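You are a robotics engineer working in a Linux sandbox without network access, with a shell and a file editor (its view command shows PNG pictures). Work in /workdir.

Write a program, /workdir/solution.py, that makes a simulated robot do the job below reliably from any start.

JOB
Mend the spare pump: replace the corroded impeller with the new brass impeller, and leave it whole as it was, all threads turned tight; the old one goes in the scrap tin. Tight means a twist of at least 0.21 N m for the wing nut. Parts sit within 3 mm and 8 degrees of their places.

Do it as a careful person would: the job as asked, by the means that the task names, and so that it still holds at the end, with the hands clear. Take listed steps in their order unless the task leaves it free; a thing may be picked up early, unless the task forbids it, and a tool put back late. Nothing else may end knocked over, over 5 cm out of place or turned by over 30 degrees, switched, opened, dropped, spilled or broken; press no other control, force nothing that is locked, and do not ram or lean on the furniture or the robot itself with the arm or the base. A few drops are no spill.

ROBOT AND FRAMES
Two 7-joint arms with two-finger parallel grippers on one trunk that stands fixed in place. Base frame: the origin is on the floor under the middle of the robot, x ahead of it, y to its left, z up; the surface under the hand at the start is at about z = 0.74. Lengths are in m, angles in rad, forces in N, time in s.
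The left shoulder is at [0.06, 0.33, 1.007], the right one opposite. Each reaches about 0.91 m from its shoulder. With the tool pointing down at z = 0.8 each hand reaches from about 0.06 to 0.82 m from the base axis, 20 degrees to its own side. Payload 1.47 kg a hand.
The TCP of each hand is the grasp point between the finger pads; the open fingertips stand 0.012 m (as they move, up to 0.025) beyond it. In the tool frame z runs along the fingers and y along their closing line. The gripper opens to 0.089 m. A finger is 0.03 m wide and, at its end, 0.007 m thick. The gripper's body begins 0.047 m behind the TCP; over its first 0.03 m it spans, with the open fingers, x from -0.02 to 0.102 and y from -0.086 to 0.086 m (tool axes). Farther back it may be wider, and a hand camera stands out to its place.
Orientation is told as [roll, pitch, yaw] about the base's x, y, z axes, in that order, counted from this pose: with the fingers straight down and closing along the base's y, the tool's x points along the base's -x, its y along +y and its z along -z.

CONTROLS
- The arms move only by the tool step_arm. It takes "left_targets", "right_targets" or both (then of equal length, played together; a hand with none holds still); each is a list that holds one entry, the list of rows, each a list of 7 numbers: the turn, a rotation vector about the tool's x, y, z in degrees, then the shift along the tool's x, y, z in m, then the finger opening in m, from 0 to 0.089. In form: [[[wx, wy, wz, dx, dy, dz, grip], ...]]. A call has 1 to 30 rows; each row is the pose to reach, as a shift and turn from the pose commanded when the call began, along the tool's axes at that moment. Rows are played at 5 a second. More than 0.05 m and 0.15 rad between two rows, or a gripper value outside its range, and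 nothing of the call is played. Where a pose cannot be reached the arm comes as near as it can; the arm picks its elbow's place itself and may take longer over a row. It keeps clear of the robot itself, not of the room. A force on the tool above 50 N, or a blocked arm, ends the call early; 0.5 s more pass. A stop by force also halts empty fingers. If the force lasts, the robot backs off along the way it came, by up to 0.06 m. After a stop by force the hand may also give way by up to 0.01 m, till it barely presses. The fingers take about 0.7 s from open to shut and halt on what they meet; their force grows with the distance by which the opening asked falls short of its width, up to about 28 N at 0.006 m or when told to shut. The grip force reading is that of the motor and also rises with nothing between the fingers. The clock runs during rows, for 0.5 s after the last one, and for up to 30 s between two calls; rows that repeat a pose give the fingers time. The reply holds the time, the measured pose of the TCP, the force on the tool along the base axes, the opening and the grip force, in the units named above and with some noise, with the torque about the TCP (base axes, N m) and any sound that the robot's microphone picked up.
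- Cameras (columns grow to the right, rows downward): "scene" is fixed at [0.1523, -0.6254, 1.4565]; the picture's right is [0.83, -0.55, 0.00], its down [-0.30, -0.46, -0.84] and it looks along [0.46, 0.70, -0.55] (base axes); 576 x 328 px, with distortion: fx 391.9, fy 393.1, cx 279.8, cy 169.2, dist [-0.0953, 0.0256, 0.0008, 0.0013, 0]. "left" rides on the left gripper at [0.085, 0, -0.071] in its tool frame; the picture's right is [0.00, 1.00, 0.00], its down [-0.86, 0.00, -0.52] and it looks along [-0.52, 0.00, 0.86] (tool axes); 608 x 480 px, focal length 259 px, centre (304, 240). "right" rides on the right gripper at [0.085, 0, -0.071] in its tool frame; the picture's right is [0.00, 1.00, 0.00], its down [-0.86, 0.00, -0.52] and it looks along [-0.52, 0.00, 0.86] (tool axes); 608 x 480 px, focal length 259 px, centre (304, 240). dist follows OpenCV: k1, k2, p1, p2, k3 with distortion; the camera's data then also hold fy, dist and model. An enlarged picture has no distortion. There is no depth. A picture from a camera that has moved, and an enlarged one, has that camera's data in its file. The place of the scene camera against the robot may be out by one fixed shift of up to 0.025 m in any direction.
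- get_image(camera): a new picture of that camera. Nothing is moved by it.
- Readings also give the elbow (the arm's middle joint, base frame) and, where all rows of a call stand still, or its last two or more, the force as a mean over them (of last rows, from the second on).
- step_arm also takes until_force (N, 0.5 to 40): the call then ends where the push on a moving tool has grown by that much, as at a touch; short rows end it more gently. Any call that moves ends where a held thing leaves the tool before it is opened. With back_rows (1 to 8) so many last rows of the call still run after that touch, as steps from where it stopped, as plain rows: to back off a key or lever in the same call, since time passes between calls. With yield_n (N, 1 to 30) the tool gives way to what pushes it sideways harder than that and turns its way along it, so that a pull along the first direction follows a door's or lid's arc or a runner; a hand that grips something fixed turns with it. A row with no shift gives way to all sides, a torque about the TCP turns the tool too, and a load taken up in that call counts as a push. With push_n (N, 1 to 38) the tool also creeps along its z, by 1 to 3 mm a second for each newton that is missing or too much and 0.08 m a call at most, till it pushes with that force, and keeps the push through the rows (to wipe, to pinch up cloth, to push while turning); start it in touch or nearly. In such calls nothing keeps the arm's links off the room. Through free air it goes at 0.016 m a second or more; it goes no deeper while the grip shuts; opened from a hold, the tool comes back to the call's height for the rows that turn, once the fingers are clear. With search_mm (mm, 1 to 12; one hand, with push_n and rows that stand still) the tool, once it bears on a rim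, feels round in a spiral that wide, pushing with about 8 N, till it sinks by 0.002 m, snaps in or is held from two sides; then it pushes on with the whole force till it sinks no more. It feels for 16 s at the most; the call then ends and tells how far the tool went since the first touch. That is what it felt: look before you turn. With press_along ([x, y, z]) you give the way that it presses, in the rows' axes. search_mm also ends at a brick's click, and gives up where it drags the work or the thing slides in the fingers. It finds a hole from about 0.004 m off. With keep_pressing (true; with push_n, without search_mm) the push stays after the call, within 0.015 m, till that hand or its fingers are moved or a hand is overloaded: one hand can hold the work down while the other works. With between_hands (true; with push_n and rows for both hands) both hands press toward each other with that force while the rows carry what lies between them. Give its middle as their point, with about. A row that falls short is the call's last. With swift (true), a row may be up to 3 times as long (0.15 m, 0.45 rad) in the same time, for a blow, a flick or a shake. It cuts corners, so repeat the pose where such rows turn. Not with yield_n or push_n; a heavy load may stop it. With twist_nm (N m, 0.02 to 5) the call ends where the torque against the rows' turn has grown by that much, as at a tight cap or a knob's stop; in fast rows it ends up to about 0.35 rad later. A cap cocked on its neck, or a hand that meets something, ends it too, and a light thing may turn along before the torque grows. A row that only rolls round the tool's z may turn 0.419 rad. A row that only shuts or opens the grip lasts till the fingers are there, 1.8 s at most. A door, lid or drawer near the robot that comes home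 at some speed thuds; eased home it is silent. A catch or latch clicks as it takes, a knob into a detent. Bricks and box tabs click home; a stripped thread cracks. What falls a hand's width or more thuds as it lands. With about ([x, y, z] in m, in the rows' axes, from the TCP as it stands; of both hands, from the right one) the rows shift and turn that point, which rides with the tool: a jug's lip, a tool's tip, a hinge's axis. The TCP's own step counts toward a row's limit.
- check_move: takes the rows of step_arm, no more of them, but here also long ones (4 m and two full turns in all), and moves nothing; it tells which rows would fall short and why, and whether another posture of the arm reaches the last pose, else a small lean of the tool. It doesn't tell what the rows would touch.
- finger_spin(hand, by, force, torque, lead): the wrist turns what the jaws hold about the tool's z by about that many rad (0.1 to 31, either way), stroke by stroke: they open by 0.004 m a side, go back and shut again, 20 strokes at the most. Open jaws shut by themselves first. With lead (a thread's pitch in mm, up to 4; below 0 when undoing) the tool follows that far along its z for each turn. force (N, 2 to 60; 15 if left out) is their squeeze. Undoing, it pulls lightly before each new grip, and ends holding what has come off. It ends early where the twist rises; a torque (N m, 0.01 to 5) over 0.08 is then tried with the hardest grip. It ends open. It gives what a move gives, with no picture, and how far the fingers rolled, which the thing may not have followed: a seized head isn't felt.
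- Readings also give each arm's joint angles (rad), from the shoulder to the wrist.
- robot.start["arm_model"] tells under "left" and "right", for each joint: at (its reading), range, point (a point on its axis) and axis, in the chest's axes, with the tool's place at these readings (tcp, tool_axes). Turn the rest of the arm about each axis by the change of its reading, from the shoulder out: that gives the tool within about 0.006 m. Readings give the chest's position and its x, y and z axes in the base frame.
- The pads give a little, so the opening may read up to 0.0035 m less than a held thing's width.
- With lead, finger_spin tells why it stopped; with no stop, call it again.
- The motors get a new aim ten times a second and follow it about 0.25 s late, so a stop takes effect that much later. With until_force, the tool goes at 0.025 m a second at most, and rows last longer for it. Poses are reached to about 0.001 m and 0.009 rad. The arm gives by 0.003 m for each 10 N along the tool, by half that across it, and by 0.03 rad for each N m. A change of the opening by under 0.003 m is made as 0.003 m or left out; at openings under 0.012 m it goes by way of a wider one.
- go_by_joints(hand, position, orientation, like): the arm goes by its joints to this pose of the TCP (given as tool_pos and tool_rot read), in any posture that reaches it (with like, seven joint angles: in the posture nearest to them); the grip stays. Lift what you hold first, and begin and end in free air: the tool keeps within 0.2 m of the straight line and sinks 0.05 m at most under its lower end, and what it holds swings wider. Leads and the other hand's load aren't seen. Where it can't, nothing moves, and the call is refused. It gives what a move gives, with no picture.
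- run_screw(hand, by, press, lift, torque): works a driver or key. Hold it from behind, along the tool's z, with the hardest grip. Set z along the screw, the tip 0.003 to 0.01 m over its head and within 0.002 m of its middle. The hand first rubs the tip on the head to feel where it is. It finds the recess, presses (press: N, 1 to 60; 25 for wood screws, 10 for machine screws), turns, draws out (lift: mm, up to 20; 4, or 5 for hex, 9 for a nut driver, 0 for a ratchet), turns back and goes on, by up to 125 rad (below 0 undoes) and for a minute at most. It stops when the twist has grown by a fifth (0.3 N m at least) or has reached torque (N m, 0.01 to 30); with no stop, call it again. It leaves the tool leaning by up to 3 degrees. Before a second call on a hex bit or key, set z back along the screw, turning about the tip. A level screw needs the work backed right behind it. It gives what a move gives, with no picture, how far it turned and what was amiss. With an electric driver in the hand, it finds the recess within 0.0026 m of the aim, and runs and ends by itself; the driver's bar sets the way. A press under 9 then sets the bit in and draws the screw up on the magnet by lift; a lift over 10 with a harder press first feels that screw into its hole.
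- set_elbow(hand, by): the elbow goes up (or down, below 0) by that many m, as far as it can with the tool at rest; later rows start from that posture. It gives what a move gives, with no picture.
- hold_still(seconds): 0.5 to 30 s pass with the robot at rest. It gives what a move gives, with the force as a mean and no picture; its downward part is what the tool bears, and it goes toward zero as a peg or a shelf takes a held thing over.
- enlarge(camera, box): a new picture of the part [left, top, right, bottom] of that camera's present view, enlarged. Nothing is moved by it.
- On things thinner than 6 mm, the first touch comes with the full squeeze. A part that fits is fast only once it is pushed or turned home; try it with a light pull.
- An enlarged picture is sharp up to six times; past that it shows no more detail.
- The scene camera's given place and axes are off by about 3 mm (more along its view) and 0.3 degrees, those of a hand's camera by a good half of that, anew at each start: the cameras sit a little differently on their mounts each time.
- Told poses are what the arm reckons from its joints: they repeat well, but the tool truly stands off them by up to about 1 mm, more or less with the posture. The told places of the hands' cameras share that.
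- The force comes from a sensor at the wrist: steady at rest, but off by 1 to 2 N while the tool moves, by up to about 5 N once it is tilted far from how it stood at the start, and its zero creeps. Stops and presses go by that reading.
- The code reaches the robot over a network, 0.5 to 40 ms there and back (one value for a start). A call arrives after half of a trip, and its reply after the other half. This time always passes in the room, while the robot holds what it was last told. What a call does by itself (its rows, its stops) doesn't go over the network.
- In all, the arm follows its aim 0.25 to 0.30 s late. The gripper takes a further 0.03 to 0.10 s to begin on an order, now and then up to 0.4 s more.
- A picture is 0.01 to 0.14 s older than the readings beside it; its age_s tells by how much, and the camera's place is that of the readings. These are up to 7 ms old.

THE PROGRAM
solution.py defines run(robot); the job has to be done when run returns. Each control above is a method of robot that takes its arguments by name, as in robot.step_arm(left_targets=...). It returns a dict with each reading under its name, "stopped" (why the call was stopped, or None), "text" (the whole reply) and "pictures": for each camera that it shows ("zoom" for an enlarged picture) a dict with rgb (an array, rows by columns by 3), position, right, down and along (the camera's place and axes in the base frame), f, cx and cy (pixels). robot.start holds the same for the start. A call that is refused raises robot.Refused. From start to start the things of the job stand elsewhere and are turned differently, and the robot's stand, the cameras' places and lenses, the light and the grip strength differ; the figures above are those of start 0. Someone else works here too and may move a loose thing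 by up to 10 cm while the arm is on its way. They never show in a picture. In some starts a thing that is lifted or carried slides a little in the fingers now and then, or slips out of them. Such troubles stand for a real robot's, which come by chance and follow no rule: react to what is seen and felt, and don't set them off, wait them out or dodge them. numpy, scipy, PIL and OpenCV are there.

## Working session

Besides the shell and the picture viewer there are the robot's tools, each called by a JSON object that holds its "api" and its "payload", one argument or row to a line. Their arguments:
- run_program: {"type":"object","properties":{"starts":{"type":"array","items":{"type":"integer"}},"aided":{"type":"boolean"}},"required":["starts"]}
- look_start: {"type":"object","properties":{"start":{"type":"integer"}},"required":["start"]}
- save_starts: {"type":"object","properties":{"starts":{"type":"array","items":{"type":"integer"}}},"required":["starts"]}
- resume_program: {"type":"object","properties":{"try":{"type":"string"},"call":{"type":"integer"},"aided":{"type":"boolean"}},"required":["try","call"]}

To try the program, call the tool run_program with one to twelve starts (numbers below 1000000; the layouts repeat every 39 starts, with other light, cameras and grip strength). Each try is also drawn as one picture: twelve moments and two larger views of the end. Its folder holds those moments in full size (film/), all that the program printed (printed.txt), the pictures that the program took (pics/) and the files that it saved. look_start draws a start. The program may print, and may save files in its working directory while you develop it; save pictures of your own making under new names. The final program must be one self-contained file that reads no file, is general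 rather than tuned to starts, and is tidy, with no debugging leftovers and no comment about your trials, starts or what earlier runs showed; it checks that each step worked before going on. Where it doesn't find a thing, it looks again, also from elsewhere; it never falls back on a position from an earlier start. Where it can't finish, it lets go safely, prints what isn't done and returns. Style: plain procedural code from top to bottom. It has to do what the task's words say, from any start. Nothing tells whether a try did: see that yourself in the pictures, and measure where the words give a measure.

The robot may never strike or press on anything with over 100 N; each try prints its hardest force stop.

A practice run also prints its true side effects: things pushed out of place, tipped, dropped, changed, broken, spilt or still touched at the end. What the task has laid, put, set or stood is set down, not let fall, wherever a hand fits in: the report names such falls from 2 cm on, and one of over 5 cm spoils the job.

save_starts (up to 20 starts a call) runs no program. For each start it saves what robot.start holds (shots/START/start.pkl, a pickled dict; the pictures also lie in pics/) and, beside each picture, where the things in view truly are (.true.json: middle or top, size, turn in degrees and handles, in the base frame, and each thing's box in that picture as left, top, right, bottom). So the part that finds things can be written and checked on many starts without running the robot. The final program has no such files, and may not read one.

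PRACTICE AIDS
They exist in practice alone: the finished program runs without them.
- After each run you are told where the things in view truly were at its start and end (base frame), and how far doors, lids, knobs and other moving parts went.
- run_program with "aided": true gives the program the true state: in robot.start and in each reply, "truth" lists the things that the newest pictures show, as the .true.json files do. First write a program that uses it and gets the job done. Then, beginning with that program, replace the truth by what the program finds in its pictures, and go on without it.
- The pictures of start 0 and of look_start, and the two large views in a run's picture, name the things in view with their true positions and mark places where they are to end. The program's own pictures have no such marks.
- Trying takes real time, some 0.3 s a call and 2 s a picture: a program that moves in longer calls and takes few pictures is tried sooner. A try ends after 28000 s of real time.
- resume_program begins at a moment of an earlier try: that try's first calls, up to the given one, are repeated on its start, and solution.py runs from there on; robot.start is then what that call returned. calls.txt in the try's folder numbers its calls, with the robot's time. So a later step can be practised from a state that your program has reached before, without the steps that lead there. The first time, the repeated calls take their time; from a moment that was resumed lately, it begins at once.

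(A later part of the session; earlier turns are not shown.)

{"api": "run_program", "payload": {
  "starts": [0,1,2,3,4,6,7,8],
  "aided": true
}}

```text
start 0: the program ran to its end; ended at 1427 s after 605 calls; force stops 0; side effects: none; picture: runs/023_start0/film.png
truly, at the start (base frame, m): brass impeller middle [0.506, -0.032, 0.754], turned 52.0 degrees; pump cover middle [0.668, 0.15, 0.886], turned -90.0 degrees; shaft cap middle [0.68, 0.15, 0.888], turned -90.0 degrees; wing nut middle [0.618, 0.15, 0.884], turned -90.0 degrees; wing nut middle [0.711, 0.096, 0.884], turned -90.0 degrees; wing nut middle [0.711, 0.204, 0.884], turned -90.0 degrees; scrap tin top [0.657, -0.209, 0.744], turned -59.0 degrees
truly, at the end (base frame, m): brass impeller middle [0.506, -0.032, 0.754], turned 52.0 degrees; pump cover middle [0.668, 0.15, 0.886], turned -90.0 degrees; shaft cap middle [0.68, 0.15, 0.888], turned -90.0 degrees; wing nut middle [0.618, 0.15, 0.884], turned -90.0 degrees; wing nut middle [0.683, 0.15, 0.903], turned 61.0 degrees; corroded impeller middle [0.68, 0.15, 0.866], turned -90.0 degrees; spare pump leaflet middle [1.008, 0.334, 0.873], turned -93.0 degrees; scrap tin middle [0.657, -0.209, 0.757], turned -59.0 degrees
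DROP second wi: the second wing nut slipped out of the fingers; trying again
the second wing nut slipped out of the fingers; trying again
the second wing nut slipped out of the fingers; trying again
the second wing nut slipped out of the fingers; trying again
the second wing nut slipped out of the fingers; trying again
the second wing nut slipped out of the fingers; trying again
the second wing nut slipped out of the fingers; trying again
the second wing nut slipped out of the fingers; trying again
the second wing nut slipped out of the fingers; trying again
the second wing nut does not stand up again; giving up
: _run(_Robot(robot))
         ~~~~^^^^^^^^^^^^^^^
  File "solution.py", line 1286, in _run
    for name in NUTS[1:]: insist(take_off, name); print()
                          ~~~~~~^^^^^^^^^^^^^^^^
  File "solution.py", line 1281, in insist
    return _insist(step, *a)
  File "solution.py", line 1151, in insist
    recover(name)
    ~~~~~~~^^^^^^
  File "solution.py", line 1230, in g
    try: r = f(*a, **k)
             ~^^^^^^^^^
  File "solution.py", line 853, in recover
    raise Trouble(f"the {name} does not stand up again")
<run_path>.Trouble: the second wing nut does not stand up again

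start 1: the program ran to its end; ended at 3894 s after 1755 calls; force stops 0; side effects: none; picture: runs/023_start1/film.png
truly, at the start (base frame, m): brass impeller middle [0.715, -0.031, 0.754], turned -37.0 degrees; pump cover middle [0.668, 0.15, 0.886], turned -90.0 degrees; shaft cap middle [0.68, 0.15, 0.888], turned -90.0 degrees; wing nut middle [0.618, 0.15, 0.884], turned -90.0 degrees; wing nut middle [0.711, 0.096, 0.884], turned -90.0 degrees; wing nut middle [0.711, 0.204, 0.884], turned -90.0 degrees; scrap tin top [0.591, -0.211, 0.744], turned -65.0 degrees
truly, at the end (base frame, m): brass impeller middle [0.715, -0.031, 0.754], turned -37.0 degrees; pump cover middle [0.668, 0.15, 0.886], turned -90.0 degrees; shaft cap middle [0.68, 0.15, 0.888], turned -90.0 degrees; wing nut middle [0.618, 0.15, 0.884], turned -90.0 degrees; wing nut middle [0.679, 0.15, 0.907], turned 110.0 degrees; wing nut middle [0.711, 0.204, 0.884], turned -138.0 degrees; corroded impeller middle [0.68, 0.15, 0.866], turned -90.0 degrees; scrap tin top [0.591, -0.211, 0.744], turned -65.0 degrees; spare pump leaflet middle [0.936, 0.339, 0.873], turned -104.0 degrees; scrap tin middle [0.591, -0.211, 0.757], turned -65.0 degrees
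DROP second wi: the second wing nut slipped out of the fingers; trying again
the second wing nut slipped out of the fingers; trying again
the second wing nut does not stand up again; trying again
the second wing nut does not stand up again; trying again
the second wing nut does not stand up again; trying again
the second wing nut does not stand up again; trying again
the second wing nut slipped out of the fingers; trying again
the second wing nut does not stand up again; trying again
the second wing nut does not stand up again; trying again
the second wing nut does not stand up again; giving up
: _run(_Robot(robot))
         ~~~~^^^^^^^^^^^^^^^
  File "solution.py", line 1286, in _run
    for name in NUTS[1:]: insist(take_off, name); print()
                          ~~~~~~^^^^^^^^^^^^^^^^
  File "solution.py", line 1281, in insist
    return _insist(step, *a)
  File "solution.py", line 1151, in insist
    recover(name)
    ~~~~~~~^^^^^^
  File "solution.py", line 1230, in g
    try: r = f(*a, **k)
             ~^^^^^^^^^
  File "solution.py", line 853, in recover
    raise Trouble(f"the {name} does not stand up again")
<run_path>.Trouble: the second wing nut does not stand up again

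start 2: the program ran to its end; ended at 264 s after 122 calls; force stops 0; side effects: none; picture: runs/023_start2/film.png
truly, at the start (base frame, m): brass impeller middle [0.473, 0.235, 0.754], turned 75.0 degrees; pump cover middle [0.618, 0.2, 0.886], turned -90.0 degrees; wing nut middle [0.568, 0.2, 0.884], turned -90.0 degrees; wing nut middle [0.661, 0.146, 0.884], turned -90.0 degrees; wing nut middle [0.661, 0.254, 0.884], turned -90.0 degrees; scrap tin top [0.431, 0.055, 0.744], turned -71.0 degrees
truly, at the end (base frame, m): brass impeller middle [0.473, 0.235, 0.754], turned 75.0 degrees; pump cover middle [0.618, 0.2, 0.886], turned -90.0 degrees; wing nut middle [0.568, 0.2, 0.884], turned -90.0 degrees; wing nut middle [0.391, 0.27, 0.75], turned 63.0 degrees; wing nut middle [0.346, 0.322, 0.75], turned 72.0 degrees; scrap tin top [0.431, 0.055, 0.744], turned -71.0 degrees; scrap tin middle [0.431, 0.055, 0.757], turned -71.0 degrees
DROP second wi: the second wing nut slipped out of the fingers; trying again

DROP third win: the third wing nut slipped out of the fingers; trying again

start 3: the program ran to its end; ended at 642 s after 349 calls; force stops 0; side effects: pump nut1 is still touched; picture: runs/023_start3/film.png
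truly, at the start (base frame, m): brass impeller middle [0.496, 0.139, 0.754], turned -99.0 degrees; pump cover middle [0.618, 0.15, 0.886], turned -90.0 degrees; shaft cap middle [0.63, 0.15, 0.888], turned -90.0 degrees; wing nut middle [0.568, 0.15, 0.884], turned -90.0 degrees; wing nut middle [0.661, 0.096, 0.884], turned -90.0 degrees; wing nut middle [0.661, 0.204, 0.884], turned -90.0 degrees; scrap tin top [0.595, -0.03, 0.744], turned -12.0 degrees
truly, at the end (base frame, m): wing nut middle [0.815, 0.634, 1.04], turned -84.0 degrees; spare pump leaflet middle [0.916, 0.411, 0.873], turned -82.0 degrees; laundry window slat middle [1.195, 0.65, 1.232], turned to 0.0 degrees (shut 0.0, open 72.0)
truly, parts that move: laundry window slat turns from 0 (shut) to 72 (open) degrees: 0 at the start, 0 to 0 on the way, 0 at the end
DROP second wi: the second wing nut slipped out of the fingers; trying again
print()
                          ~~~~~~^^^^^^^^^^^^^^^^
  File "solution.py", line 1281, in insist
    return _insist(step, *a)
  File "solution.py", line 1151, in insist
    recover(name)
    ~~~~~~~^^^^^^
  File "solution.py", line 1230, in g
    try: r = f(*a, **k)
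             ~^^^^^^^^^
  File "solution.py", line 846, in recover
    seen = search(name)
  File "solution.py", line 1230, in g
    try: r = f(*a, **k)
             ~^^^^^^^^^
  File "solution.py", line 643, in search
    raise Lost(f"the {name} is nowhere to be seen")
<run_path>.Lost: the second wing nut is nowhere to be seen

start 4: the program ran to its end; ended at 704 s after 429 calls; force stops 0; side effects: pump nut1 is still touched; picture: runs/023_start4/film.png
truly, at the start (base frame, m): brass impeller middle [0.638, -0.045, 0.754], turned 29.0 degrees; pump cover middle [0.668, 0.15, 0.886], turned -90.0 degrees; shaft cap middle [0.68, 0.15, 0.888], turned -90.0 degrees; wing nut middle [0.618, 0.15, 0.884], turned -90.0 degrees; wing nut middle [0.711, 0.096, 0.884], turned -90.0 degrees; wing nut middle [0.711, 0.204, 0.884], turned -90.0 degrees; scrap tin top [0.606, -0.191, 0.744], turned -107.0 degrees
truly, at the end (base frame, m): brass impeller middle [0.638, -0.045, 0.754], turned 29.0 degrees; pump cover middle [0.668, 0.15, 0.886], turned -90.0 degrees; wing nut middle [0.618, 0.15, 0.884], turned -90.0 degrees; wing nut middle [0.889, 0.29, 0.948], turned 41.0 degrees; wing nut middle [0.711, 0.204, 0.884], turned -90.0 degrees; scrap tin top [0.606, -0.191, 0.744], turned -107.0 degrees; spare pump leaflet middle [0.919, 0.549, 0.873], turned -71.0 degrees
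DROP second wi: the second wing nut slipped out of the fingers; trying again
print()
                          ~~~~~~^^^^^^^^^^^^^^^^
  File "solution.py", line 1281, in insist
    return _insist(step, *a)
  File "solution.py", line 1151, in insist
    recover(name)
    ~~~~~~~^^^^^^
  File "solution.py", line 1230, in g
    try: r = f(*a, **k)
             ~^^^^^^^^^
  File "solution.py", line 846, in recover
    seen = search(name)
  File "solution.py", line 1230, in g
    try: r = f(*a, **k)
             ~^^^^^^^^^
  File "solution.py", line 643, in search
    raise Lost(f"the {name} is nowhere to be seen")
<run_path>.Lost: the second wing nut is nowhere to be seen

start 6: the program ran to its end; ended at 413 s after 183 calls; force stops 0; side effects: none; picture: runs/023_start6/film.png
truly, at the start (base frame, m): brass impeller middle [0.469, 0.058, 0.754], turned 92.0 degrees; pump cover middle [0.668, 0.1, 0.886], turned -90.0 degrees; wing nut middle [0.618, 0.1, 0.884], turned -90.0 degrees; wing nut middle [0.711, 0.046, 0.884], turned -90.0 degrees; wing nut middle [0.711, 0.154, 0.884], turned -90.0 degrees; scrap tin top [0.589, -0.103, 0.744], turned -101.0 degrees; scrap tin middle [0.589, -0.103, 0.757], turned -101.0 degrees
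truly, at the end (base frame, m): brass impeller middle [0.469, 0.058, 0.754], turned 92.0 degrees; pump cover middle [0.668, 0.1, 0.886], turned -90.0 degrees; wing nut middle [0.618, 0.1, 0.884], turned -90.0 degrees; wing nut middle [0.478, 0.227, 0.75], turned 60.0 degrees; wing nut middle [0.411, -0.057, 0.75], turned 68.0 degrees; scrap tin top [0.589, -0.103, 0.744], turned -101.0 degrees; scrap tin middle [0.589, -0.103, 0.757], turned -101.0 degrees
DROP second wi: the second wing nut slipped out of the fingers; trying again

DROP third win: the third wing nut slipped out of the fingers; trying again

start 7: the program ran to its end; ended at 240 s after 105 calls; force stops 0; side effects: none; picture: runs/023_start7/film.png
truly, at the start (base frame, m): brass impeller middle [0.757, -0.055, 0.754], turned 91.0 degrees; pump cover middle [0.618, 0.1, 0.886], turned -90.0 degrees; shaft cap middle [0.63, 0.1, 0.888], turned -90.0 degrees; wing nut middle [0.568, 0.1, 0.884], turned -90.0 degrees; wing nut middle [0.661, 0.046, 0.884], turned -90.0 degrees; wing nut middle [0.661, 0.154, 0.884], turned -90.0 degrees; scrap tin top [0.486, -0.011, 0.744], turned 36.0 degrees; scrap tin middle [0.486, -0.011, 0.757], turned 36.0 degrees
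truly, at the end (base frame, m): brass impeller middle [0.757, -0.055, 0.754], turned 91.0 degrees; pump cover middle [0.618, 0.1, 0.886], turned -90.0 degrees; shaft cap middle [0.63, 0.1, 0.888], turned -90.0 degrees; wing nut middle [0.568, 0.1, 0.884], turned -90.0 degrees; wing nut middle [0.337, 0.255, 0.75], turned 56.0 degrees; wing nut middle [0.444, 0.363, 0.75], turned 65.0 degrees; scrap tin top [0.486, -0.011, 0.744], turned 36.0 degrees; scrap tin middle [0.486, -0.011, 0.757], turned 36.0 degrees; spare pump leaflet middle [0.89, 0.364, 0.873], turned -107.0 degrees

start 8: the program ran to its end; ended at 837 s after 470 calls; force stops 0; side effects: pump nut1 is still touched; picture: runs/023_start8/film.png
truly, at the start (base frame, m): brass impeller middle [0.464, 0.236, 0.754], turned 56.0 degrees; pump cover middle [0.618, 0.2, 0.886], turned -90.0 degrees; shaft cap middle [0.63, 0.2, 0.888], turned -90.0 degrees; wing nut middle [0.568, 0.2, 0.884], turned -90.0 degrees; wing nut middle [0.661, 0.146, 0.884], turned -90.0 degrees; wing nut middle [0.661, 0.254, 0.884], turned -90.0 degrees; scrap tin top [0.617, -0.03, 0.744], turned -151.0 degrees
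truly, at the end (base frame, m): brass impeller middle [0.464, 0.233, 0.754], turned 58.0 degrees; wing nut middle [0.816, 0.633, 1.039], turned -77.0 degrees; spare pump leaflet middle [0.868, 0.364, 0.873], turned -82.0 degrees; laundry window slat middle [1.195, 0.7, 1.232], turned to 0.0 degrees (shut 0.0, open 72.0)
truly, parts that move: laundry window slat turns from 0 (shut) to 72 (open) degrees: 0 at the start, 0 to 0 on the way, 0 at the end
DROP second wi: the second wing nut slipped out of the fingers; trying again
the second wing nut slipped out of the fingers; trying again
print()
                          ~~~~~~^^^^^^^^^^^^^^^^
  File "solution.py", line 1281, in insist
    return _insist(step, *a)
  File "solution.py", line 1151, in insist
    recover(name)
    ~~~~~~~^^^^^^
  File "solution.py", line 1230, in g
    try: r = f(*a, **k)
             ~^^^^^^^^^
  File "solution.py", line 846, in recover
    seen = search(name)
  File "solution.py", line 1230, in g
    try: r = f(*a, **k)
             ~^^^^^^^^^
  File "solution.py", line 643, in search
    raise Lost(f"the {name} is nowhere to be seen")
<run_path>.Lost: the second wing nut is nowhere to be seen
```

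```bash
cd /workdir; for s in 3 4 8; do echo == $s; grep -n -B3 -A9 DROP runs/023_start$s/trace.txt | cut -c1-210; done
```

```text
== 3
88-    #59 t132 l n4  p 0.6239 0.2000 0.9502 l -0.003 0.002 y 4.161 F 0.1 0.0 0.0 Mz 0.00 w 0.0040 q 0.7 -0.6 1.08 
89-    #60 t133 l n1  p 0.6243 0.2001 0.9507 l -0.004 0.000 y 4.161 F 0.3 0.0 0.2 Mz 0.00 w 0.0120 q 0.7 -0.6 1.08  heard: thud
90-    #61 hold_still {'seconds': 1.0}
91:    DROP second wing nut [-0.0067 0.0505 0.2100 0.0000 0.0000 4.1608]
92-    #62 t136 l n1  p 0.6243 0.2001 0.9506 l -0.004 0.000 y 4.161 F 0.3 -0.1 0.3 Mz 0.00 w 0.0000 q 0.7 -0.6 1.08 
93-    ! set_down Trouble the second wing nut slipped out of the fingers
94-   ! park Trouble the second wing nut slipped out of the fingers
95-  ! take_off Trouble the second wing nut slipped out of the fingers
96- > recover second wing nut
97-  > search second wing nut
98-   #63 t137 l n3  p 0.6224 0.1959 1.0409 l -0.005 -0.000 y 4.161 F 0.5 -0.2 0.3 Mz -0.01 w 0.0000 q 0.7 -0.6 1.11 
99-   #64 get_image {'camera': 'left'}
100-   #65 enlarge {'camera': 'left', 'box': [225, 63, 326, 143]}
== 4
86-    #57 t127 l n3  p 0.6251 0.1429 0.9505 l -0.008 -0.029 y 4.291 F -0.4 0.0 0.0 Mz 0.00 w 0.0040 q 0.9 -0.8 1.26 
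87-    #58 t128 l n1  p 0.6256 0.1431 0.9507 l -0.008 -0.029 y 4.293 F -0.2 0.0 0.0 Mz 0.00 w 0.0120 q 0.9 -0.8 1.26 
88-    #59 hold_still {'seconds': 1.0}
89:    DROP second wing nut [-0.0536 -0.0066 0.2100 -0.0090 -0.0250 4.2903]
90-    #60 t130 l n1  p 0.6256 0.1431 0.9506 l -0.008 -0.029 y 4.293 F -0.3 0.1 0.1 Mz 0.00 w 0.0000 q 0.9 -0.8 1.26 
91-    ! set_down Trouble the second wing nut slipped out of the fingers
92-   ! park Trouble the second wing nut slipped out of the fingers
93-  ! take_off Trouble the second wing nut slipped out of the fingers
94- > recover second wing nut
95-  > search second wing nut
96-   #61 t132 l n3  p 0.6233 0.1382 1.0402 l -0.004 -0.002 y 4.293 F 0.0 0.3 0.5 Mz 0.01 w 0.0000 q 0.8 -0.7 1.29 
97-   #62 get_image {'camera': 'left'}
98-   #63 enlarge {'camera': 'left', 'box': [241, 135, 343, 215]}
== 8
84-    #56 t122 l n6  p 0.4711 0.2302 0.9488 l -0.004 0.000 y 4.225 F 0.0 -0.2 0.2 Mz 0.01 w 0.0039 q 0.8 -0.5 1.40 
85-    #57 t122 l n1  p 0.4718 0.2298 0.9493 l -0.004 0.002 y 4.225 F -0.1 0.0 0.5 Mz 0.00 w 0.0120 q 0.8 -0.5 1.40  heard: thud
86-    #58 hold_still {'seconds': 1.0}
87:    DROP second wing nut [-0.1581 0.0305 0.2100 0.0000 0.0000 4.2265]
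88-    #59 t125 l n1  p 0.4719 0.2298 0.9493 l -0.004 0.002 y 4.225 F 0.0 -0.1 0.5 Mz 0.01 w 0.0000 q 0.8 -0.5 1.40 
89-    ! set_down Trouble the second wing nut slipped out of the fingers
90-   ! park Trouble the second wing nut slipped out of the fingers
91-  ! take_off Trouble the second wing nut slipped out of the fingers
92- > recover second wing nut
93-  > search second wing nut
94-   #60 t126 l n3  p 0.4695 0.2251 1.0398 l -0.004 0.000 y 4.225 F 0.2 -0.2 0.0 Mz 0.01 w 0.0000 q 0.9 -0.5 1.44 
95-   #61 get_image {'camera': 'left'}
96-   #62 enlarge {'camera': 'left', 'box': [455, 0, 556, 80]}
```

```bash
cd /workdir; grep -A60 DROP runs/023_start0/trace.txt | cut -c1-190 | grep -v enlarge | head -64
```

```text
    DROP second wing nut [0.0117 -0.0013 0.2100 -0.0086 -0.0238 4.2888]
    #61 t133 l n1  p 0.6926 0.1484 0.9482 l -0.011 -0.026 y 4.286 F 0.1 -0.6 0.3 Mz 0.01 w 0.0000 q 0.6 -0.7 1.22 
    ! set_down Trouble the second wing nut slipped out of the fingers
   ! park Trouble the second wing nut slipped out of the fingers
  ! take_off Trouble the second wing nut slipped out of the fingers
 > recover second wing nut
  > search second wing nut
   #62 t134 l n5  p 0.6960 0.1517 1.0382 l 0.059 -0.078 y 3.766 F -0.1 -0.1 -0.2 Mz 0.00 w 0.0000 q 0.5 -0.6 0.78 
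   #63 get_image {'camera': 'left'}
   fit NUT [0.6886 0.2061 0.7387 4.8904] score 0.16 TRUE [0.711, 0.204, 0.884] foot 0.874 yaw -90 tilt 0
   fit NUT_ON_SIDE [0.6977 0.2109 0.7387 6.3826] score 0.17 TRUE [0.711, 0.204, 0.884] foot 0.874 yaw -90 tilt 0
   fit NUT_ON_WINGS [0.6992 0.2076 0.7387 6.2185] score 0.14 TRUE [0.711, 0.204, 0.884] foot 0.874 yaw -90 tilt 0
   fit NUT [0.5424 0.1258 0.7387 4.7107] score 0.14 TRUE [0.618, 0.15, 0.884] foot 0.874 yaw -90 tilt 0
   fit NUT_ON_SIDE [0.5539 0.1332 0.7387 6.9763] score 0.16 TRUE [0.618, 0.15, 0.884] foot 0.874 yaw -90 tilt 0
   fit NUT_ON_WINGS [0.5548 0.1338 0.7387 6.9841] score 0.16 TRUE [0.618, 0.15, 0.884] foot 0.874 yaw -90 tilt 0
   fit NUT [0.6329 0.1199 0.7387 3.5857] score 0.12 TRUE [0.618, 0.15, 0.884] foot 0.874 yaw -90 tilt 0
   fit NUT_ON_SIDE [0.6215 0.1047 0.7387 4.6951] score 0.14 TRUE [0.618, 0.15, 0.884] foot 0.874 yaw -90 tilt 0
   fit NUT_ON_WINGS [0.6415 0.1179 0.7387 5.4529] score 0.13 TRUE [0.618, 0.15, 0.884] foot 0.874 yaw -90 tilt 0
   fit NUT [0.7426 0.0781 0.7387 5.7273] score 0.15 TRUE [0.679, 0.154, 0.904] foot 0.890 yaw 76 tilt 86
   fit NUT_ON_SIDE [0.7493 0.0756 0.7387 5.7966] score 0.15 TRUE [0.679, 0.154, 0.904] foot 0.890 yaw 76 tilt 86
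   fit NUT_ON_WINGS [0.7486 0.0785 0.7387 3.2888] score 0.12 TRUE [0.679, 0.154, 0.904] foot 0.890 yaw 76 tilt 86
   fit NUT [0.6760 0.0485 0.7387 5.1326] score 0.10 TRUE [0.679, 0.154, 0.904] foot 0.890 yaw 76 tilt 86
   fit NUT_ON_SIDE [0.6967 0.0449 0.7387 5.3513] score 0.16 TRUE [0.679, 0.154, 0.904] foot 0.890 yaw 76 tilt 86
   fit NUT_ON_WINGS [0.6960 0.0487 0.7387 5.7888] score 0.16 TRUE [0.679, 0.154, 0.904] foot 0.890 yaw 76 tilt 86
   fit NUT [0.6194 0.2230 0.7387 4.0232] score 0.14 TRUE [0.618, 0.15, 0.884] foot 0.874 yaw -90 tilt 0
   fit NUT_ON_SIDE [0.6228 0.2266 0.7387 6.9997] score 0.14 TRUE [0.618, 0.15, 0.884] foot 0.874 yaw -90 tilt 0
   fit NUT_ON_WINGS [0.6195 0.2172 0.7387 1.9060] score 0.13 TRUE [0.618, 0.15, 0.884] foot 0.874 yaw -90 tilt 0
   fit NUT [0.6822 0.1589 0.8606 5.7576] score 0.14 TRUE [0.679, 0.154, 0.904] foot 0.890 yaw 76 tilt 86
   fit NUT_ON_SIDE [0.6657 0.1452 0.8552 6.1091] score 0.30 TRUE [0.679, 0.154, 0.904] foot 0.890 yaw 76 tilt 86
   fit NUT_ON_WINGS [0.6813 0.1379 0.8813 5.3435] score 0.20 TRUE [0.679, 0.154, 0.904] foot 0.890 yaw 76 tilt 86
   fit NUT [0.6968 0.1014 0.8826 5.7898] score 0.11 TRUE [0.679, 0.154, 0.904] foot 0.890 yaw 76 tilt 86
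   fit NUT_ON_SIDE [0.7130 0.0903 0.8575 6.0154] score 0.13 TRUE [0.679, 0.154, 0.904] foot 0.890 yaw 76 tilt 86
   fit NUT_ON_WINGS [0.7115 0.0939 0.8595 4.8201] score 0.17 TRUE [0.679, 0.154, 0.904] foot 0.890 yaw 76 tilt 86
   fit NUT [0.7482 0.1127 0.8597 4.0232] score 0.12 TRUE [0.679, 0.154, 0.904] foot 0.890 yaw 76 tilt 86
   fit NUT_ON_SIDE [0.7392 0.1289 0.8558 2.8122] score 0.14 TRUE [0.679, 0.154, 0.904] foot 0.890 yaw 76 tilt 86
   fit NUT_ON_WINGS [0.7383 0.1239 0.8650 2.6638] score 0.11 TRUE [0.679, 0.154, 0.904] foot 0.890 yaw 76 tilt 86
   fit NUT [0.6631 0.2145 0.8681 4.6794] score 0.15 TRUE [0.711, 0.204, 0.884] foot 0.874 yaw -90 tilt 0
   fit NUT_ON_SIDE [0.6593 0.2104 0.8745 3.1013] score 0.15 TRUE [0.711, 0.204, 0.884] foot 0.874 yaw -90 tilt 0
   fit NUT_ON_WINGS [0.6614 0.2144 0.8582 2.3201] score 0.13 TRUE [0.711, 0.204, 0.884] foot 0.874 yaw -90 tilt 0
   fit NUT [0.7527 0.1556 0.8672 3.1404] score 0.16 TRUE [0.711, 0.204, 0.884] foot 0.874 yaw -90 tilt 0
   fit NUT_ON_SIDE [0.7393 0.1302 0.8608 2.7966] score 0.14 TRUE [0.679, 0.154, 0.904] foot 0.890 yaw 76 tilt 86
   fit NUT_ON_WINGS [0.7519 0.1504 0.8843 1.2166] score 0.13 TRUE [0.711, 0.204, 0.884] foot 0.874 yaw -90 tilt 0
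   #75 t168 l n3  p 0.6013 0.0993 0.9483 l 0.002 -0.002 y 3.770 F -0.3 -0.3 0.4 Mz 0.00 w 0.0000 q 0.9 -0.6 0.85 
   fit NUT [0.6767 0.1557 0.8445 6.8279] score 0.18 TRUE [0.679, 0.154, 0.904] foot 0.890 yaw 76 tilt 86
   fit NUT_ON_SIDE [0.6761 0.1446 0.8644 4.1951] score 0.19 TRUE [0.679, 0.154, 0.904] foot 0.890 yaw 76 tilt 86
   fit NUT_ON_WINGS [0.6787 0.1437 0.8616 4.5388] score 0.20 TRUE [0.679, 0.154, 0.904] foot 0.890 yaw 76 tilt 86
   #77 t176 l n10  p 0.8281 0.1460 1.0378 l -0.089 -0.470 y 2.977 F -0.2 -0.4 0.6 Mz 0.04 w 0.0000 q 0.4 -0.4 -0.03 
   #78 get_image {'camera': 'left'}
```

```bash
cd /workdir; for s in 3 4 8; do echo == $s; grep -A3000 DROP runs/023_start$s/trace.txt | grep -v 'enlarge\|get_image' | awk '!/ fit / || /score 0.(2[4-9]|[3-9])/' | cut -c1-200 | sed -n 8,48p; done
```

```text
== 3
   #63 t137 l n3  p 0.6224 0.1959 1.0409 l -0.005 -0.000 y 4.161 F 0.5 -0.2 0.3 Mz -0.01 w 0.0000 q 0.7 -0.6 1.11 
   fit NUT_ON_SIDE [0.6225 0.2659 0.7405 4.8093] score 0.39 TRUE [0.623, 0.265, 0.747] foot 0.735 yaw 5 tilt 90
   #76 t170 l n3  p 0.5811 0.1971 0.9506 l -0.004 0.000 y 4.161 F 0.5 0.1 0.3 Mz 0.02 w 0.0000 q 0.8 -0.6 1.15 
   fit NUT_ON_SIDE [0.6231 0.2658 0.7405 4.8171] score 0.45 TRUE [0.623, 0.265, 0.747] foot 0.735 yaw 5 tilt 90
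   fit NUT_ON_WINGS [0.6230 0.2663 0.7405 4.7936] score 0.26 TRUE [0.623, 0.265, 0.747] foot 0.735 yaw 5 tilt 90
  < search NUT_ON_SIDE[0.6231 0.2658 0.7405 4.8171]0.45
  > choose_berth second wing nut [0.4500 0.0000] 0.0600
   #78 t172 l n6  p 0.4532 0.0040 1.0403 l -0.004 0.000 y 4.163 F 0.4 -0.3 0.4 Mz 0.00 w 0.0000 q 1.1 -0.4 1.68 
  > rescue second wing nut .
   > rescue_plan second wing nut .
   < rescue_plan (left,[0.6223 0.2737 0.7425 0.0000 0.0000 4.8171],(1.0500,-0.0080))
   #80 t175 l n7  p 0.6223 0.2727 0.9502 l 0.000 -0.000 y 4.815 F 0.6 0.1 0.3 Mz 0.02 w 0.0475 q 0.7 -0.7 1.60 
   #81 t177 l n3  p 0.6225 0.2739 0.9504 l -0.002 -0.000 y 4.815 F 0.6 0.1 0.2 Mz 0.01 w 0.0475 q 0.7 -0.7 1.59 
   #82 t185 l n25 {'until_force': 4.0} p 0.6224 0.2742 0.7724 l 0.000 -0.000 y 4.815 F 0.5 0.4 0.2 Mz 0.01 w 0.0473 q 0.6 -0.6 1.47 
   #83 t189 l n16 {'until_force': 4.0} p 0.6223 0.2737 0.7427 l 0.000 -0.000 y 4.815 F 0.5 0.2 0.3 Mz 0.01 w 0.0473 q 0.6 -0.6 1.45 
   #84 t190 l n1  p 0.6222 0.2737 0.7426 l 0.000 -0.000 y 4.815 F 0.4 -0.1 0.4 Mz 0.01 w 0.0307 q 0.6 -0.6 1.45 
   #85 t192 l n12 {'until_force': 20.0} p 0.6221 0.2740 0.7776 l 0.000 -0.000 y 4.815 F 0.5 0.2 -0.1 Mz -0.01 w 0.0307 q 0.6 -0.6 1.48 
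   #86 t194 l n5  p 0.6218 0.2733 0.9504 l -0.000 0.001 y 4.815 F 0.3 -0.3 -0.9 Mz 0.01 w 0.0307 q 0.7 -0.7 1.60 
  > park left
   > set_down left [0.4180 0.0040 0.7405]
    #87 t199 l n20  p 0.4258 0.0040 0.9499 l 0.013 -1.049 y 3.154 F 0.0 2.9 -0.4 Mz -0.38 w 0.0307 q 1.0 0.0 2.17 
    #88 t200 l n6  p 0.4261 0.0038 0.7962 l 0.011 -1.047 y 3.155 F 0.2 2.8 -0.2 Mz -0.36 w 0.0307 q 1.1 -0.0 2.68 
    HELD second wing nut [0.4261 0.0038 0.7962 0.0115 -1.0469 3.1549] turn 0.000 TRUE [0.416, 0.004, 0.79] foot 0.775 yaw -102 tilt 29
    #90 t205 l n25 {'until_force': 4.0} p 0.4262 0.0033 0.7582 l 0.009 -1.047 y 3.153 F 0.5 2.4 0.1 Mz -0.31 w 0.0307 q 1.1 -0.0 2.79 STOP 21: touch
    #91 t206 l n1  p 0.4262 0.0033 0.7582 l 0.009 -1.047 y 3.153 F 0.1 2.6 0.2 Mz -0.35 w 0.0307 q 1.1 -0.0 2.79 
    #92 t207 l n1  p 0.4256 0.0045 0.7791 l 0.012 -1.047 y 3.154 F 0.2 2.7 -0.4 Mz -0.36 w 0.0307 q 1.1 -0.0 2.73 
  > search second wing nut
   #93 t208 l n4  p 0.4265 0.0047 0.9506 l 0.012 -1.045 y 3.154 F 0.2 2.3 -0.5 Mz -0.31 w 0.0307 q 1.0 0.0 2.16 
   #94 t211 l n10  p 0.4135 0.0051 1.0410 l 0.002 0.000 y 2.887 F 0.6 0.1 0.2 Mz 0.00 w 0.0307 q 1.1 -0.3 0.49 
   #104 t228 l n4  p 0.4836 0.1494 0.9508 l 0.001 -0.002 y 2.888 F 0.9 -0.1 0.2 Mz 0.01 w 0.0307 q 0.9 -0.5 0.17 
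   #106 t234 l n7  p 0.3560 -0.0982 1.0410 l -0.000 -0.002 y 2.892 F 0.8 0.6 0.1 Mz -0.01 w 0.0307 q 1.3 -0.3 0.68 
   #108 t237 l n6  p 0.3556 0.1504 1.0410 l -0.000 -0.002 y 2.890 F 0.2 0.1 0.3 Mz -0.02 w 0.0307 q 1.1 -0.4 0.50 
   #110 t240 l n8  p 0.5935 -0.1050 1.0404 l -0.049 -0.191 y 2.890 F -0.1 1.1 -0.6 Mz -0.05 w 0.0307 q 0.9 -0.4 0.36 
   #123 t273 l n6  p 0.5756 0.1506 1.0411 l -0.001 -0.005 y 2.890 F 0.5 0.1 0.2 Mz 0.01 w 0.0307 q 0.8 -0.5 -0.01 
   #135 t301 l n7  p 0.3603 0.3792 1.0604 l 0.004 -0.000 y 3.141 F 0.5 0.0 0.2 Mz 0.00 w 0.0307 q 0.6 -0.5 0.23 
   #136 t302 r n1  p 0.3548 -0.3492 1.0404 l -0.000 0.004 y 3.147 F 0.3 0.1 -0.2 Mz 0.00 w 0.0000 q -0.1 0.0 -0.08 
   #139 t305 r n5  p 0.5750 -0.3491 1.0390 l 0.002 0.005 y 3.147 F 0.2 0.2 -0.7 Mz 0.01 w 0.0000 q -0.1 0.0 -0.04 
   #143 t308 r n5  p 0.3602 -0.3801 1.0607 l 0.005 -0.002 y 3.145 F 0.4 0.1 -0.3 Mz 0.00 w 0.0000 q -0.1 -0.0 -0.15 
   #144 t312 l n11  p 0.4822 -0.0779 0.9508 l 0.002 0.000 y 3.142 F 0.6 -0.1 0.3 Mz -0.01 w 0.0307 q 1.0 -0.2 0.71 
   #146 t313 l n1  p 0.5059 -0.1000 0.9510 l 0.003 -0.000 y 3.140 F 0.6 -0.2 -0.2 Mz 0.00 w 0.0307 q 0.9 -0.2 0.70 
   #148 t317 l n11  p 0.8239 -0.1141 1.0412 l -0.444 -0.765 y 2.617 F -1.0 2.1 0.5 Mz -0.18 w 0.0307 q 0.6 -0.1 -0.04 
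== 4
   #61 t132 l n3  p 0.6233 0.1382 1.0402 l -0.004 -0.002 y 4.293 F 0.0 0.3 0.5 Mz 0.01 w 0.0000 q 0.8 -0.7 1.29 
   fit NUT_ON_SIDE [0.6478 0.1513 0.8771 2.8684] score 0.36 TRUE [0.649, 0.151, 0.881] foot 0.869 yaw 74 tilt 90
   #74 t166 l n3  p 0.6155 0.0799 0.9504 l -0.004 -0.001 y 4.293 F -0.2 0.4 -0.2 Mz 0.00 w 0.0000 q 0.9 -0.7 1.35 
   fit NUT_ON_SIDE [0.6478 0.1503 0.8777 2.8684] score 0.43 TRUE [0.649, 0.151, 0.881] foot 0.869 yaw 74 tilt 90
   fit NUT_ON_WINGS [0.6488 0.1495 0.8700 2.8684] score 0.25 TRUE [0.649, 0.151, 0.881] foot 0.869 yaw 74 tilt 90
  < search NUT_ON_SIDE[0.6478 0.1503 0.8777 2.8684]0.43
  > choose_berth second wing nut [0.4500 0.0000] 0.0600
   #76 t173 l n5  p 0.4530 0.0048 1.0399 l 0.001 0.002 y 4.291 F 0.2 0.2 0.1 Mz 0.00 w 0.0000 q 1.3 -0.7 1.77 
  > rescue second wing nut .
   > rescue_plan second wing nut .
   < rescue_plan (left,[0.6478 0.1503 0.8798 -0.0000 -0.2400 3.1416],(0.2400,0.0000))
   #78 t177 l n10  p 0.6304 0.1496 0.9507 l 0.002 -0.239 y 3.141 F 0.0 -0.1 -0.2 Mz -0.01 w 0.0475 q 1.0 -0.7 0.21 
   #79 t178 l n3  p 0.6304 0.1499 0.9505 l 0.002 -0.239 y 3.143 F 0.0 0.1 -0.1 Mz -0.02 w 0.0475 q 1.0 -0.7 0.21 
   #80 t183 l n22 {'until_force': 4.0} p 0.6409 0.1501 0.9093 l 0.002 -0.239 y 3.143 F 0.1 0.5 0.0 Mz -0.03 w 0.0473 q 0.9 -0.7 0.17 
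   #81 t186 l n16 {'until_force': 4.0} p 0.6477 0.1501 0.8804 l 0.002 -0.239 y 3.143 F -0.2 0.1 0.0 Mz -0.01 w 0.0473 q 0.9 -0.6 0.14 
   #82 t188 l n1  p 0.6473 0.1497 0.8818 l 0.000 -0.239 y 3.143 F -3.3 0.7 2.8 Mz -0.01 w 0.0187 q 0.9 -0.6 0.14 
   #83 t191 l n12 {'until_force': 20.0} p 0.6400 0.1499 0.9141 l 0.003 -0.241 y 3.144 F -0.1 0.1 -0.4 Mz -0.02 w 0.0187 q 0.9 -0.7 0.18 
   #84 t192 l n2  p 0.6304 0.1502 0.9498 l 0.002 -0.237 y 3.141 F -0.4 0.4 -0.7 Mz -0.03 w 0.0187 q 1.0 -0.7 0.22 
  > park left
   > set_down left [0.4500 0.0000 0.7402]
    #85 t194 l n7  p 0.4502 0.0002 0.9502 l 0.003 -0.239 y 3.144 F -0.2 0.3 -0.2 Mz -0.02 w 0.0187 q 1.3 -0.5 0.89 
    #86 t196 l n6  p 0.4504 0.0002 0.7870 l 0.002 -0.239 y 3.143 F 0.0 0.3 -0.1 Mz -0.03 w 0.0187 q 1.3 -0.5 0.82 
    HELD second wing nut [0.4504 0.0002 0.7870 0.0024 -0.2390 3.1434] turn -0.273 TRUE [0.45, -0.002, 0.788] foot 0.772 yaw 73 tilt 82
    #88 t200 l n25 {'until_force': 4.0} p 0.4498 -0.0006 0.7480 l 0.002 -0.239 y 3.143 F -0.1 -0.2 0.3 Mz -0.01 w 0.0187 q 1.2 -0.5 0.79 STOP 22: touch
    #89 t202 l n1  p 0.4497 -0.0005 0.7480 l 0.002 -0.239 y 3.143 F -0.3 0.2 0.2 Mz -0.02 w 0.0192 q 1.2 -0.5 0.79 
    #90 t203 l n1  p 0.4501 -0.0005 0.7686 l 0.002 -0.239 y 3.141 F 0.0 -0.2 -0.2 Mz -0.01 w 0.0192 q 1.3 -0.5 0.81 
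  > search second wing nut
   #91 t204 l n4  p 0.4504 0.0005 0.9498 l 0.000 -0.241 y 3.143 F -0.2 0.2 -0.2 Mz -0.03 w 0.0192 q 1.3 -0.6 0.89 
   #92 t206 l n3  p 0.4453 -0.0004 1.0389 l 0.000 -0.003 y 3.142 F 0.0 0.0 -0.3 Mz 0.00 w 0.0192 q 1.2 -0.6 0.67 
   #100 t213 l n7  p 0.1292 0.0331 0.9492 l -0.000 0.002 y 3.143 F -0.1 -0.2 -0.1 Mz 0.00 w 0.0192 q 1.5 -0.1 1.41 
   #102 t216 l n6  p 0.3553 -0.0999 1.0403 l -0.000 0.002 y 3.142 F -0.1 0.1 -0.4 Mz 0.00 w 0.0192 q 1.3 -0.4 0.92 
   #110 t223 l n6  p 0.5944 -0.1002 1.0401 l 0.000 -0.199 y 3.142 F 0.2 0.7 -0.5 Mz -0.04 w 0.0192 q 0.9 -0.5 0.61 
   #119 t237 l n8  p 0.3555 0.1489 1.0400 l 0.000 0.004 y 3.138 F -0.1 -0.2 0.0 Mz 0.00 w 0.0192 q 1.1 -0.5 0.77 
   #127 t244 l n5  p 0.5758 0.1489 1.0410 l 0.000 -0.000 y 3.143 F 0.4 -0.3 0.2 Mz 0.01 w 0.0192 q 1.0 -0.8 0.19 
   #137 t262 l n7  p 0.3605 0.3797 1.0600 l 0.002 0.000 y 3.145 F -0.2 -0.2 -0.2 Mz 0.00 w 0.0187 q 0.8 -0.6 0.34 
   #138 t263 r n1  p 0.3545 -0.3501 1.0400 l -0.005 0.002 y 3.140 F 0.2 0.0 -0.3 Mz 0.01 w 0.0000 q -0.1 0.0 -0.08 
   #146 t269 r n1  p 0.3600 -0.3799 1.0600 l -0.003 0.002 y 3.140 F 0.1 -0.2 -0.1 Mz 0.01 w 0.0000 q -0.1 -0.0 -0.14 
   #147 t273 l n15  p 0.8246 -0.1144 1.0395 l -0.441 -0.761 y 2.619 F -0.1 -0.1 -0.6 Mz -0.01 w 0.0187 q 0.7 -0.6 -0.22 
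   #155 t283 l n15  p 0.3597 0.3793 1.0597 l -0.000 -0.002 y 3.140 F -0.5 -0.2 0.3 Mz 0.01 w 0.0187 q 0.9 -0.6 0.37 
   #156 t286 r n12  p 0.8132 -0.1453 0.9502 l -0.006 -0.353 y 3.144 F 0.1 0.2 -0.1 Mz 0.00 w 0.0000 q 0.2 0.1 0.34 
   #158 t290 r n8  p 0.5749 -0.3506 1.0402 l 0.002 -0.004 y 3.138 F 0.1 -0.1 -0.3 Mz 0.01 w 0.0000 q -0.2 0.1 -0.03 
== 8
   #60 t126 l n3  p 0.4695 0.2251 1.0398 l -0.004 0.000 y 4.225 F 0.2 -0.2 0.0 Mz 0.01 w 0.0000 q 0.9 -0.5 1.44 
   fit NUT_ON_SIDE [0.4644 0.1809 0.7397 3.1406] score 0.27 TRUE [0.462, 0.182, 0.747] foot 0.735 yaw -98 tilt 120
   fit NUT_ON_WINGS [0.4621 0.1802 0.7397 3.0468] score 0.25 TRUE [0.462, 0.182, 0.747] foot 0.735 yaw -98 tilt 120
   fit NUT [0.5968 0.0256 0.7397 3.6562] score 0.29 TRUE [0.568, 0.2, 0.884] foot 0.874 yaw -90 tilt 0
   fit NUT [0.7016 0.2352 0.8650 4.8593] score 0.30 TRUE [0.661, 0.254, 0.884] foot 0.874 yaw -90 tilt 0
   fit NUT_ON_SIDE [0.6930 0.2322 0.8888 3.2890] score 0.25 TRUE [0.661, 0.254, 0.884] foot 0.874 yaw -90 tilt 0
   fit NUT [0.5675 0.2006 0.8770 4.7343] score 0.42 TRUE [0.568, 0.2, 0.884] foot 0.874 yaw -90 tilt 0
   #74 t167 l n4  p 0.5308 0.1305 0.9501 l -0.004 0.002 y 4.225 F 0.2 0.1 0.4 Mz 0.01 w 0.0000 q 0.9 -0.5 1.42 
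   fit NUT [0.5675 0.1987 0.8688 4.7109] score 0.45 TRUE [0.568, 0.2, 0.884] foot 0.874 yaw -90 tilt 0
  < search NUT[0.5675 0.1987 0.8688 4.7109]0.45
  > back_on_stud second wing nut
  < back_on_stud False
  > choose_berth second wing nut [0.4500 0.0000] 0.0600
   #76 t173 l n4  p 0.4512 0.0046 1.0400 l -0.004 0.000 y 4.223 F 0.1 0.0 0.1 Mz 0.01 w 0.0000 q 1.0 -0.4 1.75 
  > rescue second wing nut .
   > rescue_plan second wing nut .
   < rescue_plan (left,[0.5675 0.1907 0.8842 0.6000 -0.0009 4.7109],(0.6000,0.0080))
   #78 t175 l n8  p 0.5673 0.1464 0.9499 l 0.601 0.000 y 4.710 F 1.1 -0.2 1.9 Mz 0.11 w 0.0479 q 1.0 -0.6 2.07 
   #79 t177 l n3  p 0.5674 0.1456 0.9491 l 0.601 -0.001 y 4.708 F 1.0 0.0 2.0 Mz 0.11 w 0.0479 q 1.0 -0.6 2.07 
   #80 t183 l n25 {'until_force': 4.0} p 0.5673 0.1740 0.9085 l 0.599 -0.001 y 4.708 F 1.1 -0.1 2.1 Mz 0.12 w 0.0479 q 1.0 -0.6 2.09 
   #81 t186 l n16 {'until_force': 4.0} p 0.5675 0.1902 0.8839 l 0.600 -0.001 y 4.708 F 0.6 -0.3 1.8 Mz 0.06 w 0.0479 q 1.0 -0.6 2.10 
   #82 t188 l n1  p 0.5682 0.1905 0.8835 l 0.600 -0.003 y 4.707 F 3.3 -0.4 1.8 Mz 0.02 w 0.0039 q 1.0 -0.6 2.10 
   #83 t190 l n12 {'until_force': 20.0} p 0.5678 0.1751 0.9058 l 0.599 -0.001 y 4.708 F 1.3 0.1 1.8 Mz 0.14 w 0.0000 q 1.0 -0.6 2.09 STOP 10: the held thing left the tool; the commanded pose is
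   ! rescue Trouble the second wing nut slipped out of the fingers
  ! recover Trouble the second wing nut slipped out of the fingers
 > recover second wing nut
  > search second wing nut
   #84 t191 l n1  p 0.5680 0.1747 0.9504 l 0.599 -0.003 y 4.707 F 0.7 0.1 2.3 Mz 0.07 w 0.0000 q 1.0 -0.6 2.06 
   #85 t192 l n5  p 0.5675 0.1694 1.0403 l 0.002 -0.001 y 4.707 F 0.3 0.2 0.1 Mz 0.01 w 0.0000 q 0.8 -0.6 1.79 
   fit NUT_ON_SIDE [0.4638 0.1800 0.7397 3.0547] score 0.32 TRUE [0.462, 0.182, 0.747] foot 0.735 yaw -98 tilt 120
   fit NUT_ON_WINGS [0.4625 0.1803 0.7397 3.0547] score 0.28 TRUE [0.462, 0.182, 0.747] foot 0.735 yaw -98 tilt 120
   fit NUT [0.5975 0.0228 0.7397 3.6406] score 0.25 TRUE [0.568, 0.2, 0.884] foot 0.874 yaw -92 tilt 0
   fit NUT [0.5735 0.0096 0.7397 3.6484] score 0.24 TRUE [0.568, 0.2, 0.884] foot 0.874 yaw -92 tilt 0
   fit NUT [0.7072 0.2134 0.8868 4.8593] score 0.25 TRUE [0.661, 0.254, 0.884] foot 0.874 yaw -90 tilt 0
   #97 t220 l n4  p 0.4632 0.1002 0.9500 l 0.004 -0.001 y 4.707 F 0.1 0.3 0.5 Mz 0.00 w 0.0000 q 1.0 -0.4 2.10 
   fit NUT_ON_WINGS [0.4619 0.1808 0.7397 3.0000] score 0.28 TRUE [0.462, 0.182, 0.747] foot 0.735 yaw -98 tilt 120
  < search NUT_ON_WINGS[0.4619 0.1808 0.7397 3.0000]0.28
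  > choose_berth second wing nut [0.4500 0.0000] 0.0600
   #99 t222 l n3  p 0.4499 0.0051 1.0396 l 0.005 -0.002 y 4.707 F 0.4 0.3 0.5 Mz 0.01 w 0.0000 q 1.0 -0.3 2.24 
  > rescue second wing nut .
   > rescue_plan second wing nut .
```

```bash
cd /workdir; grep -H "left the tool\|the held thing" runs/0{0,1}*/trace.txt runs/02[012]*/trace.txt 2>/dev/null | cut -c1-170 | head -40; grep -l "slip" runs/0{0,1}*/printed.txt runs/02[012]*/printed.txt; grep -c . runs/023_start[01]/trace.txt; grep "rescue_plan (\|< search\|back_on_stud [TF]" runs/023_start1/trace.txt | head -12 | cut -c1-160
```

```text
runs/015_start23/trace.txt:    #94 t158 l n2  p 0.6618 0.2040 0.9501 l 0.003 -0.003 y 4.715 F 0.6 -0.4 -0.4 Mz 0.00 w 0.0000 q7 1.27 stopped in row 2 (left hand): the hel
runs/015_start23/trace.txt:    ! find Trouble the left arm was stopped on its way: stopped in row 2 (left hand): the held thing left the tool; the commanded pose is now t
runs/015_start23/trace.txt:   ! unscrew Trouble the left arm was stopped on its way: stopped in row 2 (left hand): the held thing left the tool; the commanded pose is now
runs/015_start23/trace.txt:  ! take_off Trouble the left arm was stopped on its way: stopped in row 2 (left hand): the held thing left the tool; the commanded pose is now
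runs/015_start6/trace.txt:   #348 t701 l n15  p 0.5745 0.1220 0.9491 l -0.002 0.000 y 4.529 F -0.3 0.0 -1.0 Mz 0.00 w 0.0000 q7 1.69 stopped in row 10 (left hand): the he
runs/019_start31/trace.txt:   #194 t431 r n6  p 0.4499 -0.0003 0.9139 l -0.000 -0.002 y 3.140 F 0.3 0.0 -0.1 Mz 0.00 w 0.0000 q 0.1 0.6 0.81 STOP 5: the held thing left t
runs/019_start6/trace.txt:     #175 t400 l n16 {'until_force': 25.0} p 0.6798 0.0991 0.9062 l -0.001 -0.001 y 3.954 F -0.3 -0.3 -0.2 Mz 0.00 w 0.0000 q 0.8 -0.8 0.90 STOP
runs/021_start15/trace.txt:     #256 t497 l n6 {'until_force': 25.0} p 0.4492 -0.0013 0.7674 l 0.005 -0.004 y 3.145 F 0.4 -0.4 1.1 Mz 0.01 w 0.0000 q 1.0 -0.3 0.61 STOP 6
runs/021_start16/trace.txt:    #53 t124 l n16 {'until_force': 8.0} p 0.7115 0.0459 0.9232 l -0.028 -0.068 y 4.250 F 0.3 0.2 -0.2 Mz -0.01 w 0.0000 q 0.6 -0.5 1.39 STOP 10
runs/022_start11/trace.txt: #236 t453 l n2  p 0.6182 0.2001 0.9498 l -0.001 -0.003 y 3.613 F 0.1 -0.1 0.6 Mz 0.00 w 0.0000 q 0.9 -0.9 0.45 STOP 2: the held thing left the
runs/022_start11/trace.txt:    #251 t474 l n1  p 0.6782 0.1993 0.9514 l 0.004 0.001 y 3.611 F 0.3 -0.5 0.1 Mz 0.00 w 0.0000 q 0.7 -0.8 0.43 STOP 1: the held thing left th
runs/022_start11/trace.txt:    #265 t497 l n1  p 0.6772 0.1994 0.9495 l 0.003 -0.002 y 3.611 F -0.1 -0.4 0.0 Mz 0.00 w 0.0000 q 0.7 -0.8 0.43 STOP 1: the held thing left 
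runs/022_start11/trace.txt:    #280 t520 l n1  p 0.6778 0.2001 0.9500 l 0.003 -0.001 y 3.607 F 0.1 -0.5 0.0 Mz 0.00 w 0.0000 q 0.7 -0.8 0.43 STOP 1: the held thing left t
runs/022_start11/trace.txt:    #295 t544 l n1  p 0.6789 0.2001 0.9488 l 0.004 0.002 y 3.609 F 0.1 -0.5 -0.1 Mz 0.00 w 0.0000 q 0.7 -0.8 0.44 STOP 1: the held thing left t
runs/022_start12/trace.txt:   #53 t124 l n16 {'until_force': 8.0} p 0.6613 0.3030 0.9135 l 0.001 -0.003 y 4.484 F 0.0 -0.3 -0.1 Mz 0.00 w 0.0000 q 0.5 -0.7 1.18 STOP 7: t
runs/022_start12/trace.txt: #94 t222 l n9  p 0.4814 0.4982 0.9491 l -0.004 -0.003 y 3.258 F 0.1 -0.5 -0.2 Mz 0.00 w 0.0000 q 0.5 -0.8 -0.21 STOP 9: the held thing left th
runs/022_start12/trace.txt: #182 t375 l n6  p 0.7340 0.1648 0.7732 l 0.104 0.060 y 2.156 F 0.1 -0.5 0.0 Mz 0.00 w 0.0000 q 0.4 -0.4 -0.81 STOP 1: the held thing left the 
runs/022_start12/trace.txt: #335 t580 l n5  p 0.4350 0.4722 0.9120 l 0.003 -0.004 y 5.037 F -0.2 -0.7 0.0 Mz 0.01 w 0.0000 q 1.6 -2.1 1.18 STOP 4: the held thing left the
runs/022_start14/trace.txt:     #300 t544 l n16 {'until_force': 25.0} p 0.6296 0.0967 0.9439 l -0.001 -0.008 y 2.482 F -0.5 0.1 0.4 Mz 0.01 w 0.0000 q 0.7 -0.5 -0.42 STOP
runs/022_start2/trace.txt: #195 t360 l n2  p 0.6611 0.2540 0.9483 l -0.002 0.001 y 2.426 F -0.2 0.3 -0.4 Mz 0.00 w 0.0000 q -0.2 0.5 -0.45 STOP 2: the held thing left the
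runs/022_start2/trace.txt:    #257 t486 l n1  p 0.6294 0.1990 0.9497 l -0.003 -0.001 y 4.145 F -0.2 0.5 -0.3 Mz 0.01 w 0.0000 q 0.0 0.3 1.29 STOP 1: the held thing left t
runs/022_start9/trace.txt: #430 t718 l n1  p 0.4412 0.0636 0.8160 l -0.000 -0.004 y 4.222 F -0.3 0.1 -0.6 Mz 0.00 w 0.0000 q 1.9 -1.6 0.92 STOP 1: the held thing left the
runs/015_start6/printed.txt
runs/019_start31/printed.txt
runs/019_start6/printed.txt
runs/021_start15/printed.txt
runs/021_start16/printed.txt
runs/022_start11/printed.txt
runs/022_start12/printed.txt
runs/022_start14/printed.txt
runs/022_start2/printed.txt
runs/023_start0/trace.txt:1620
runs/023_start1/trace.txt:4692
  < search NUT[0.6875 0.1626 0.8953 4.2965]0.48
  < back_on_stud False
   < rescue_plan (left,[0.6908 0.1700 0.8805 -0.3293 0.1454 1.1549],(0.3600,0.0080))
  < search NUT[0.6880 0.1634 0.8932 4.2887]0.45
  < back_on_stud False
   < rescue_plan (left,[0.6912 0.1707 0.8788 -0.2188 0.0987 4.2887],(-0.2400,-0.0080))
  < search NUT[0.6886 0.1642 0.8977 4.1793]0.50
  < back_on_stud False
   < rescue_plan (left,[0.6907 0.1719 0.8837 -0.5796 0.1553 1.3090],(0.6000,0.0080))
  < search NUT[0.6888 0.1635 0.8786 4.1637]0.30
  < back_on_stud False
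   < rescue_plan (left,[0.6888 0.1715 0.8837 -0.6000 0.0000 1.5708],(0.6000,0.0080))
```

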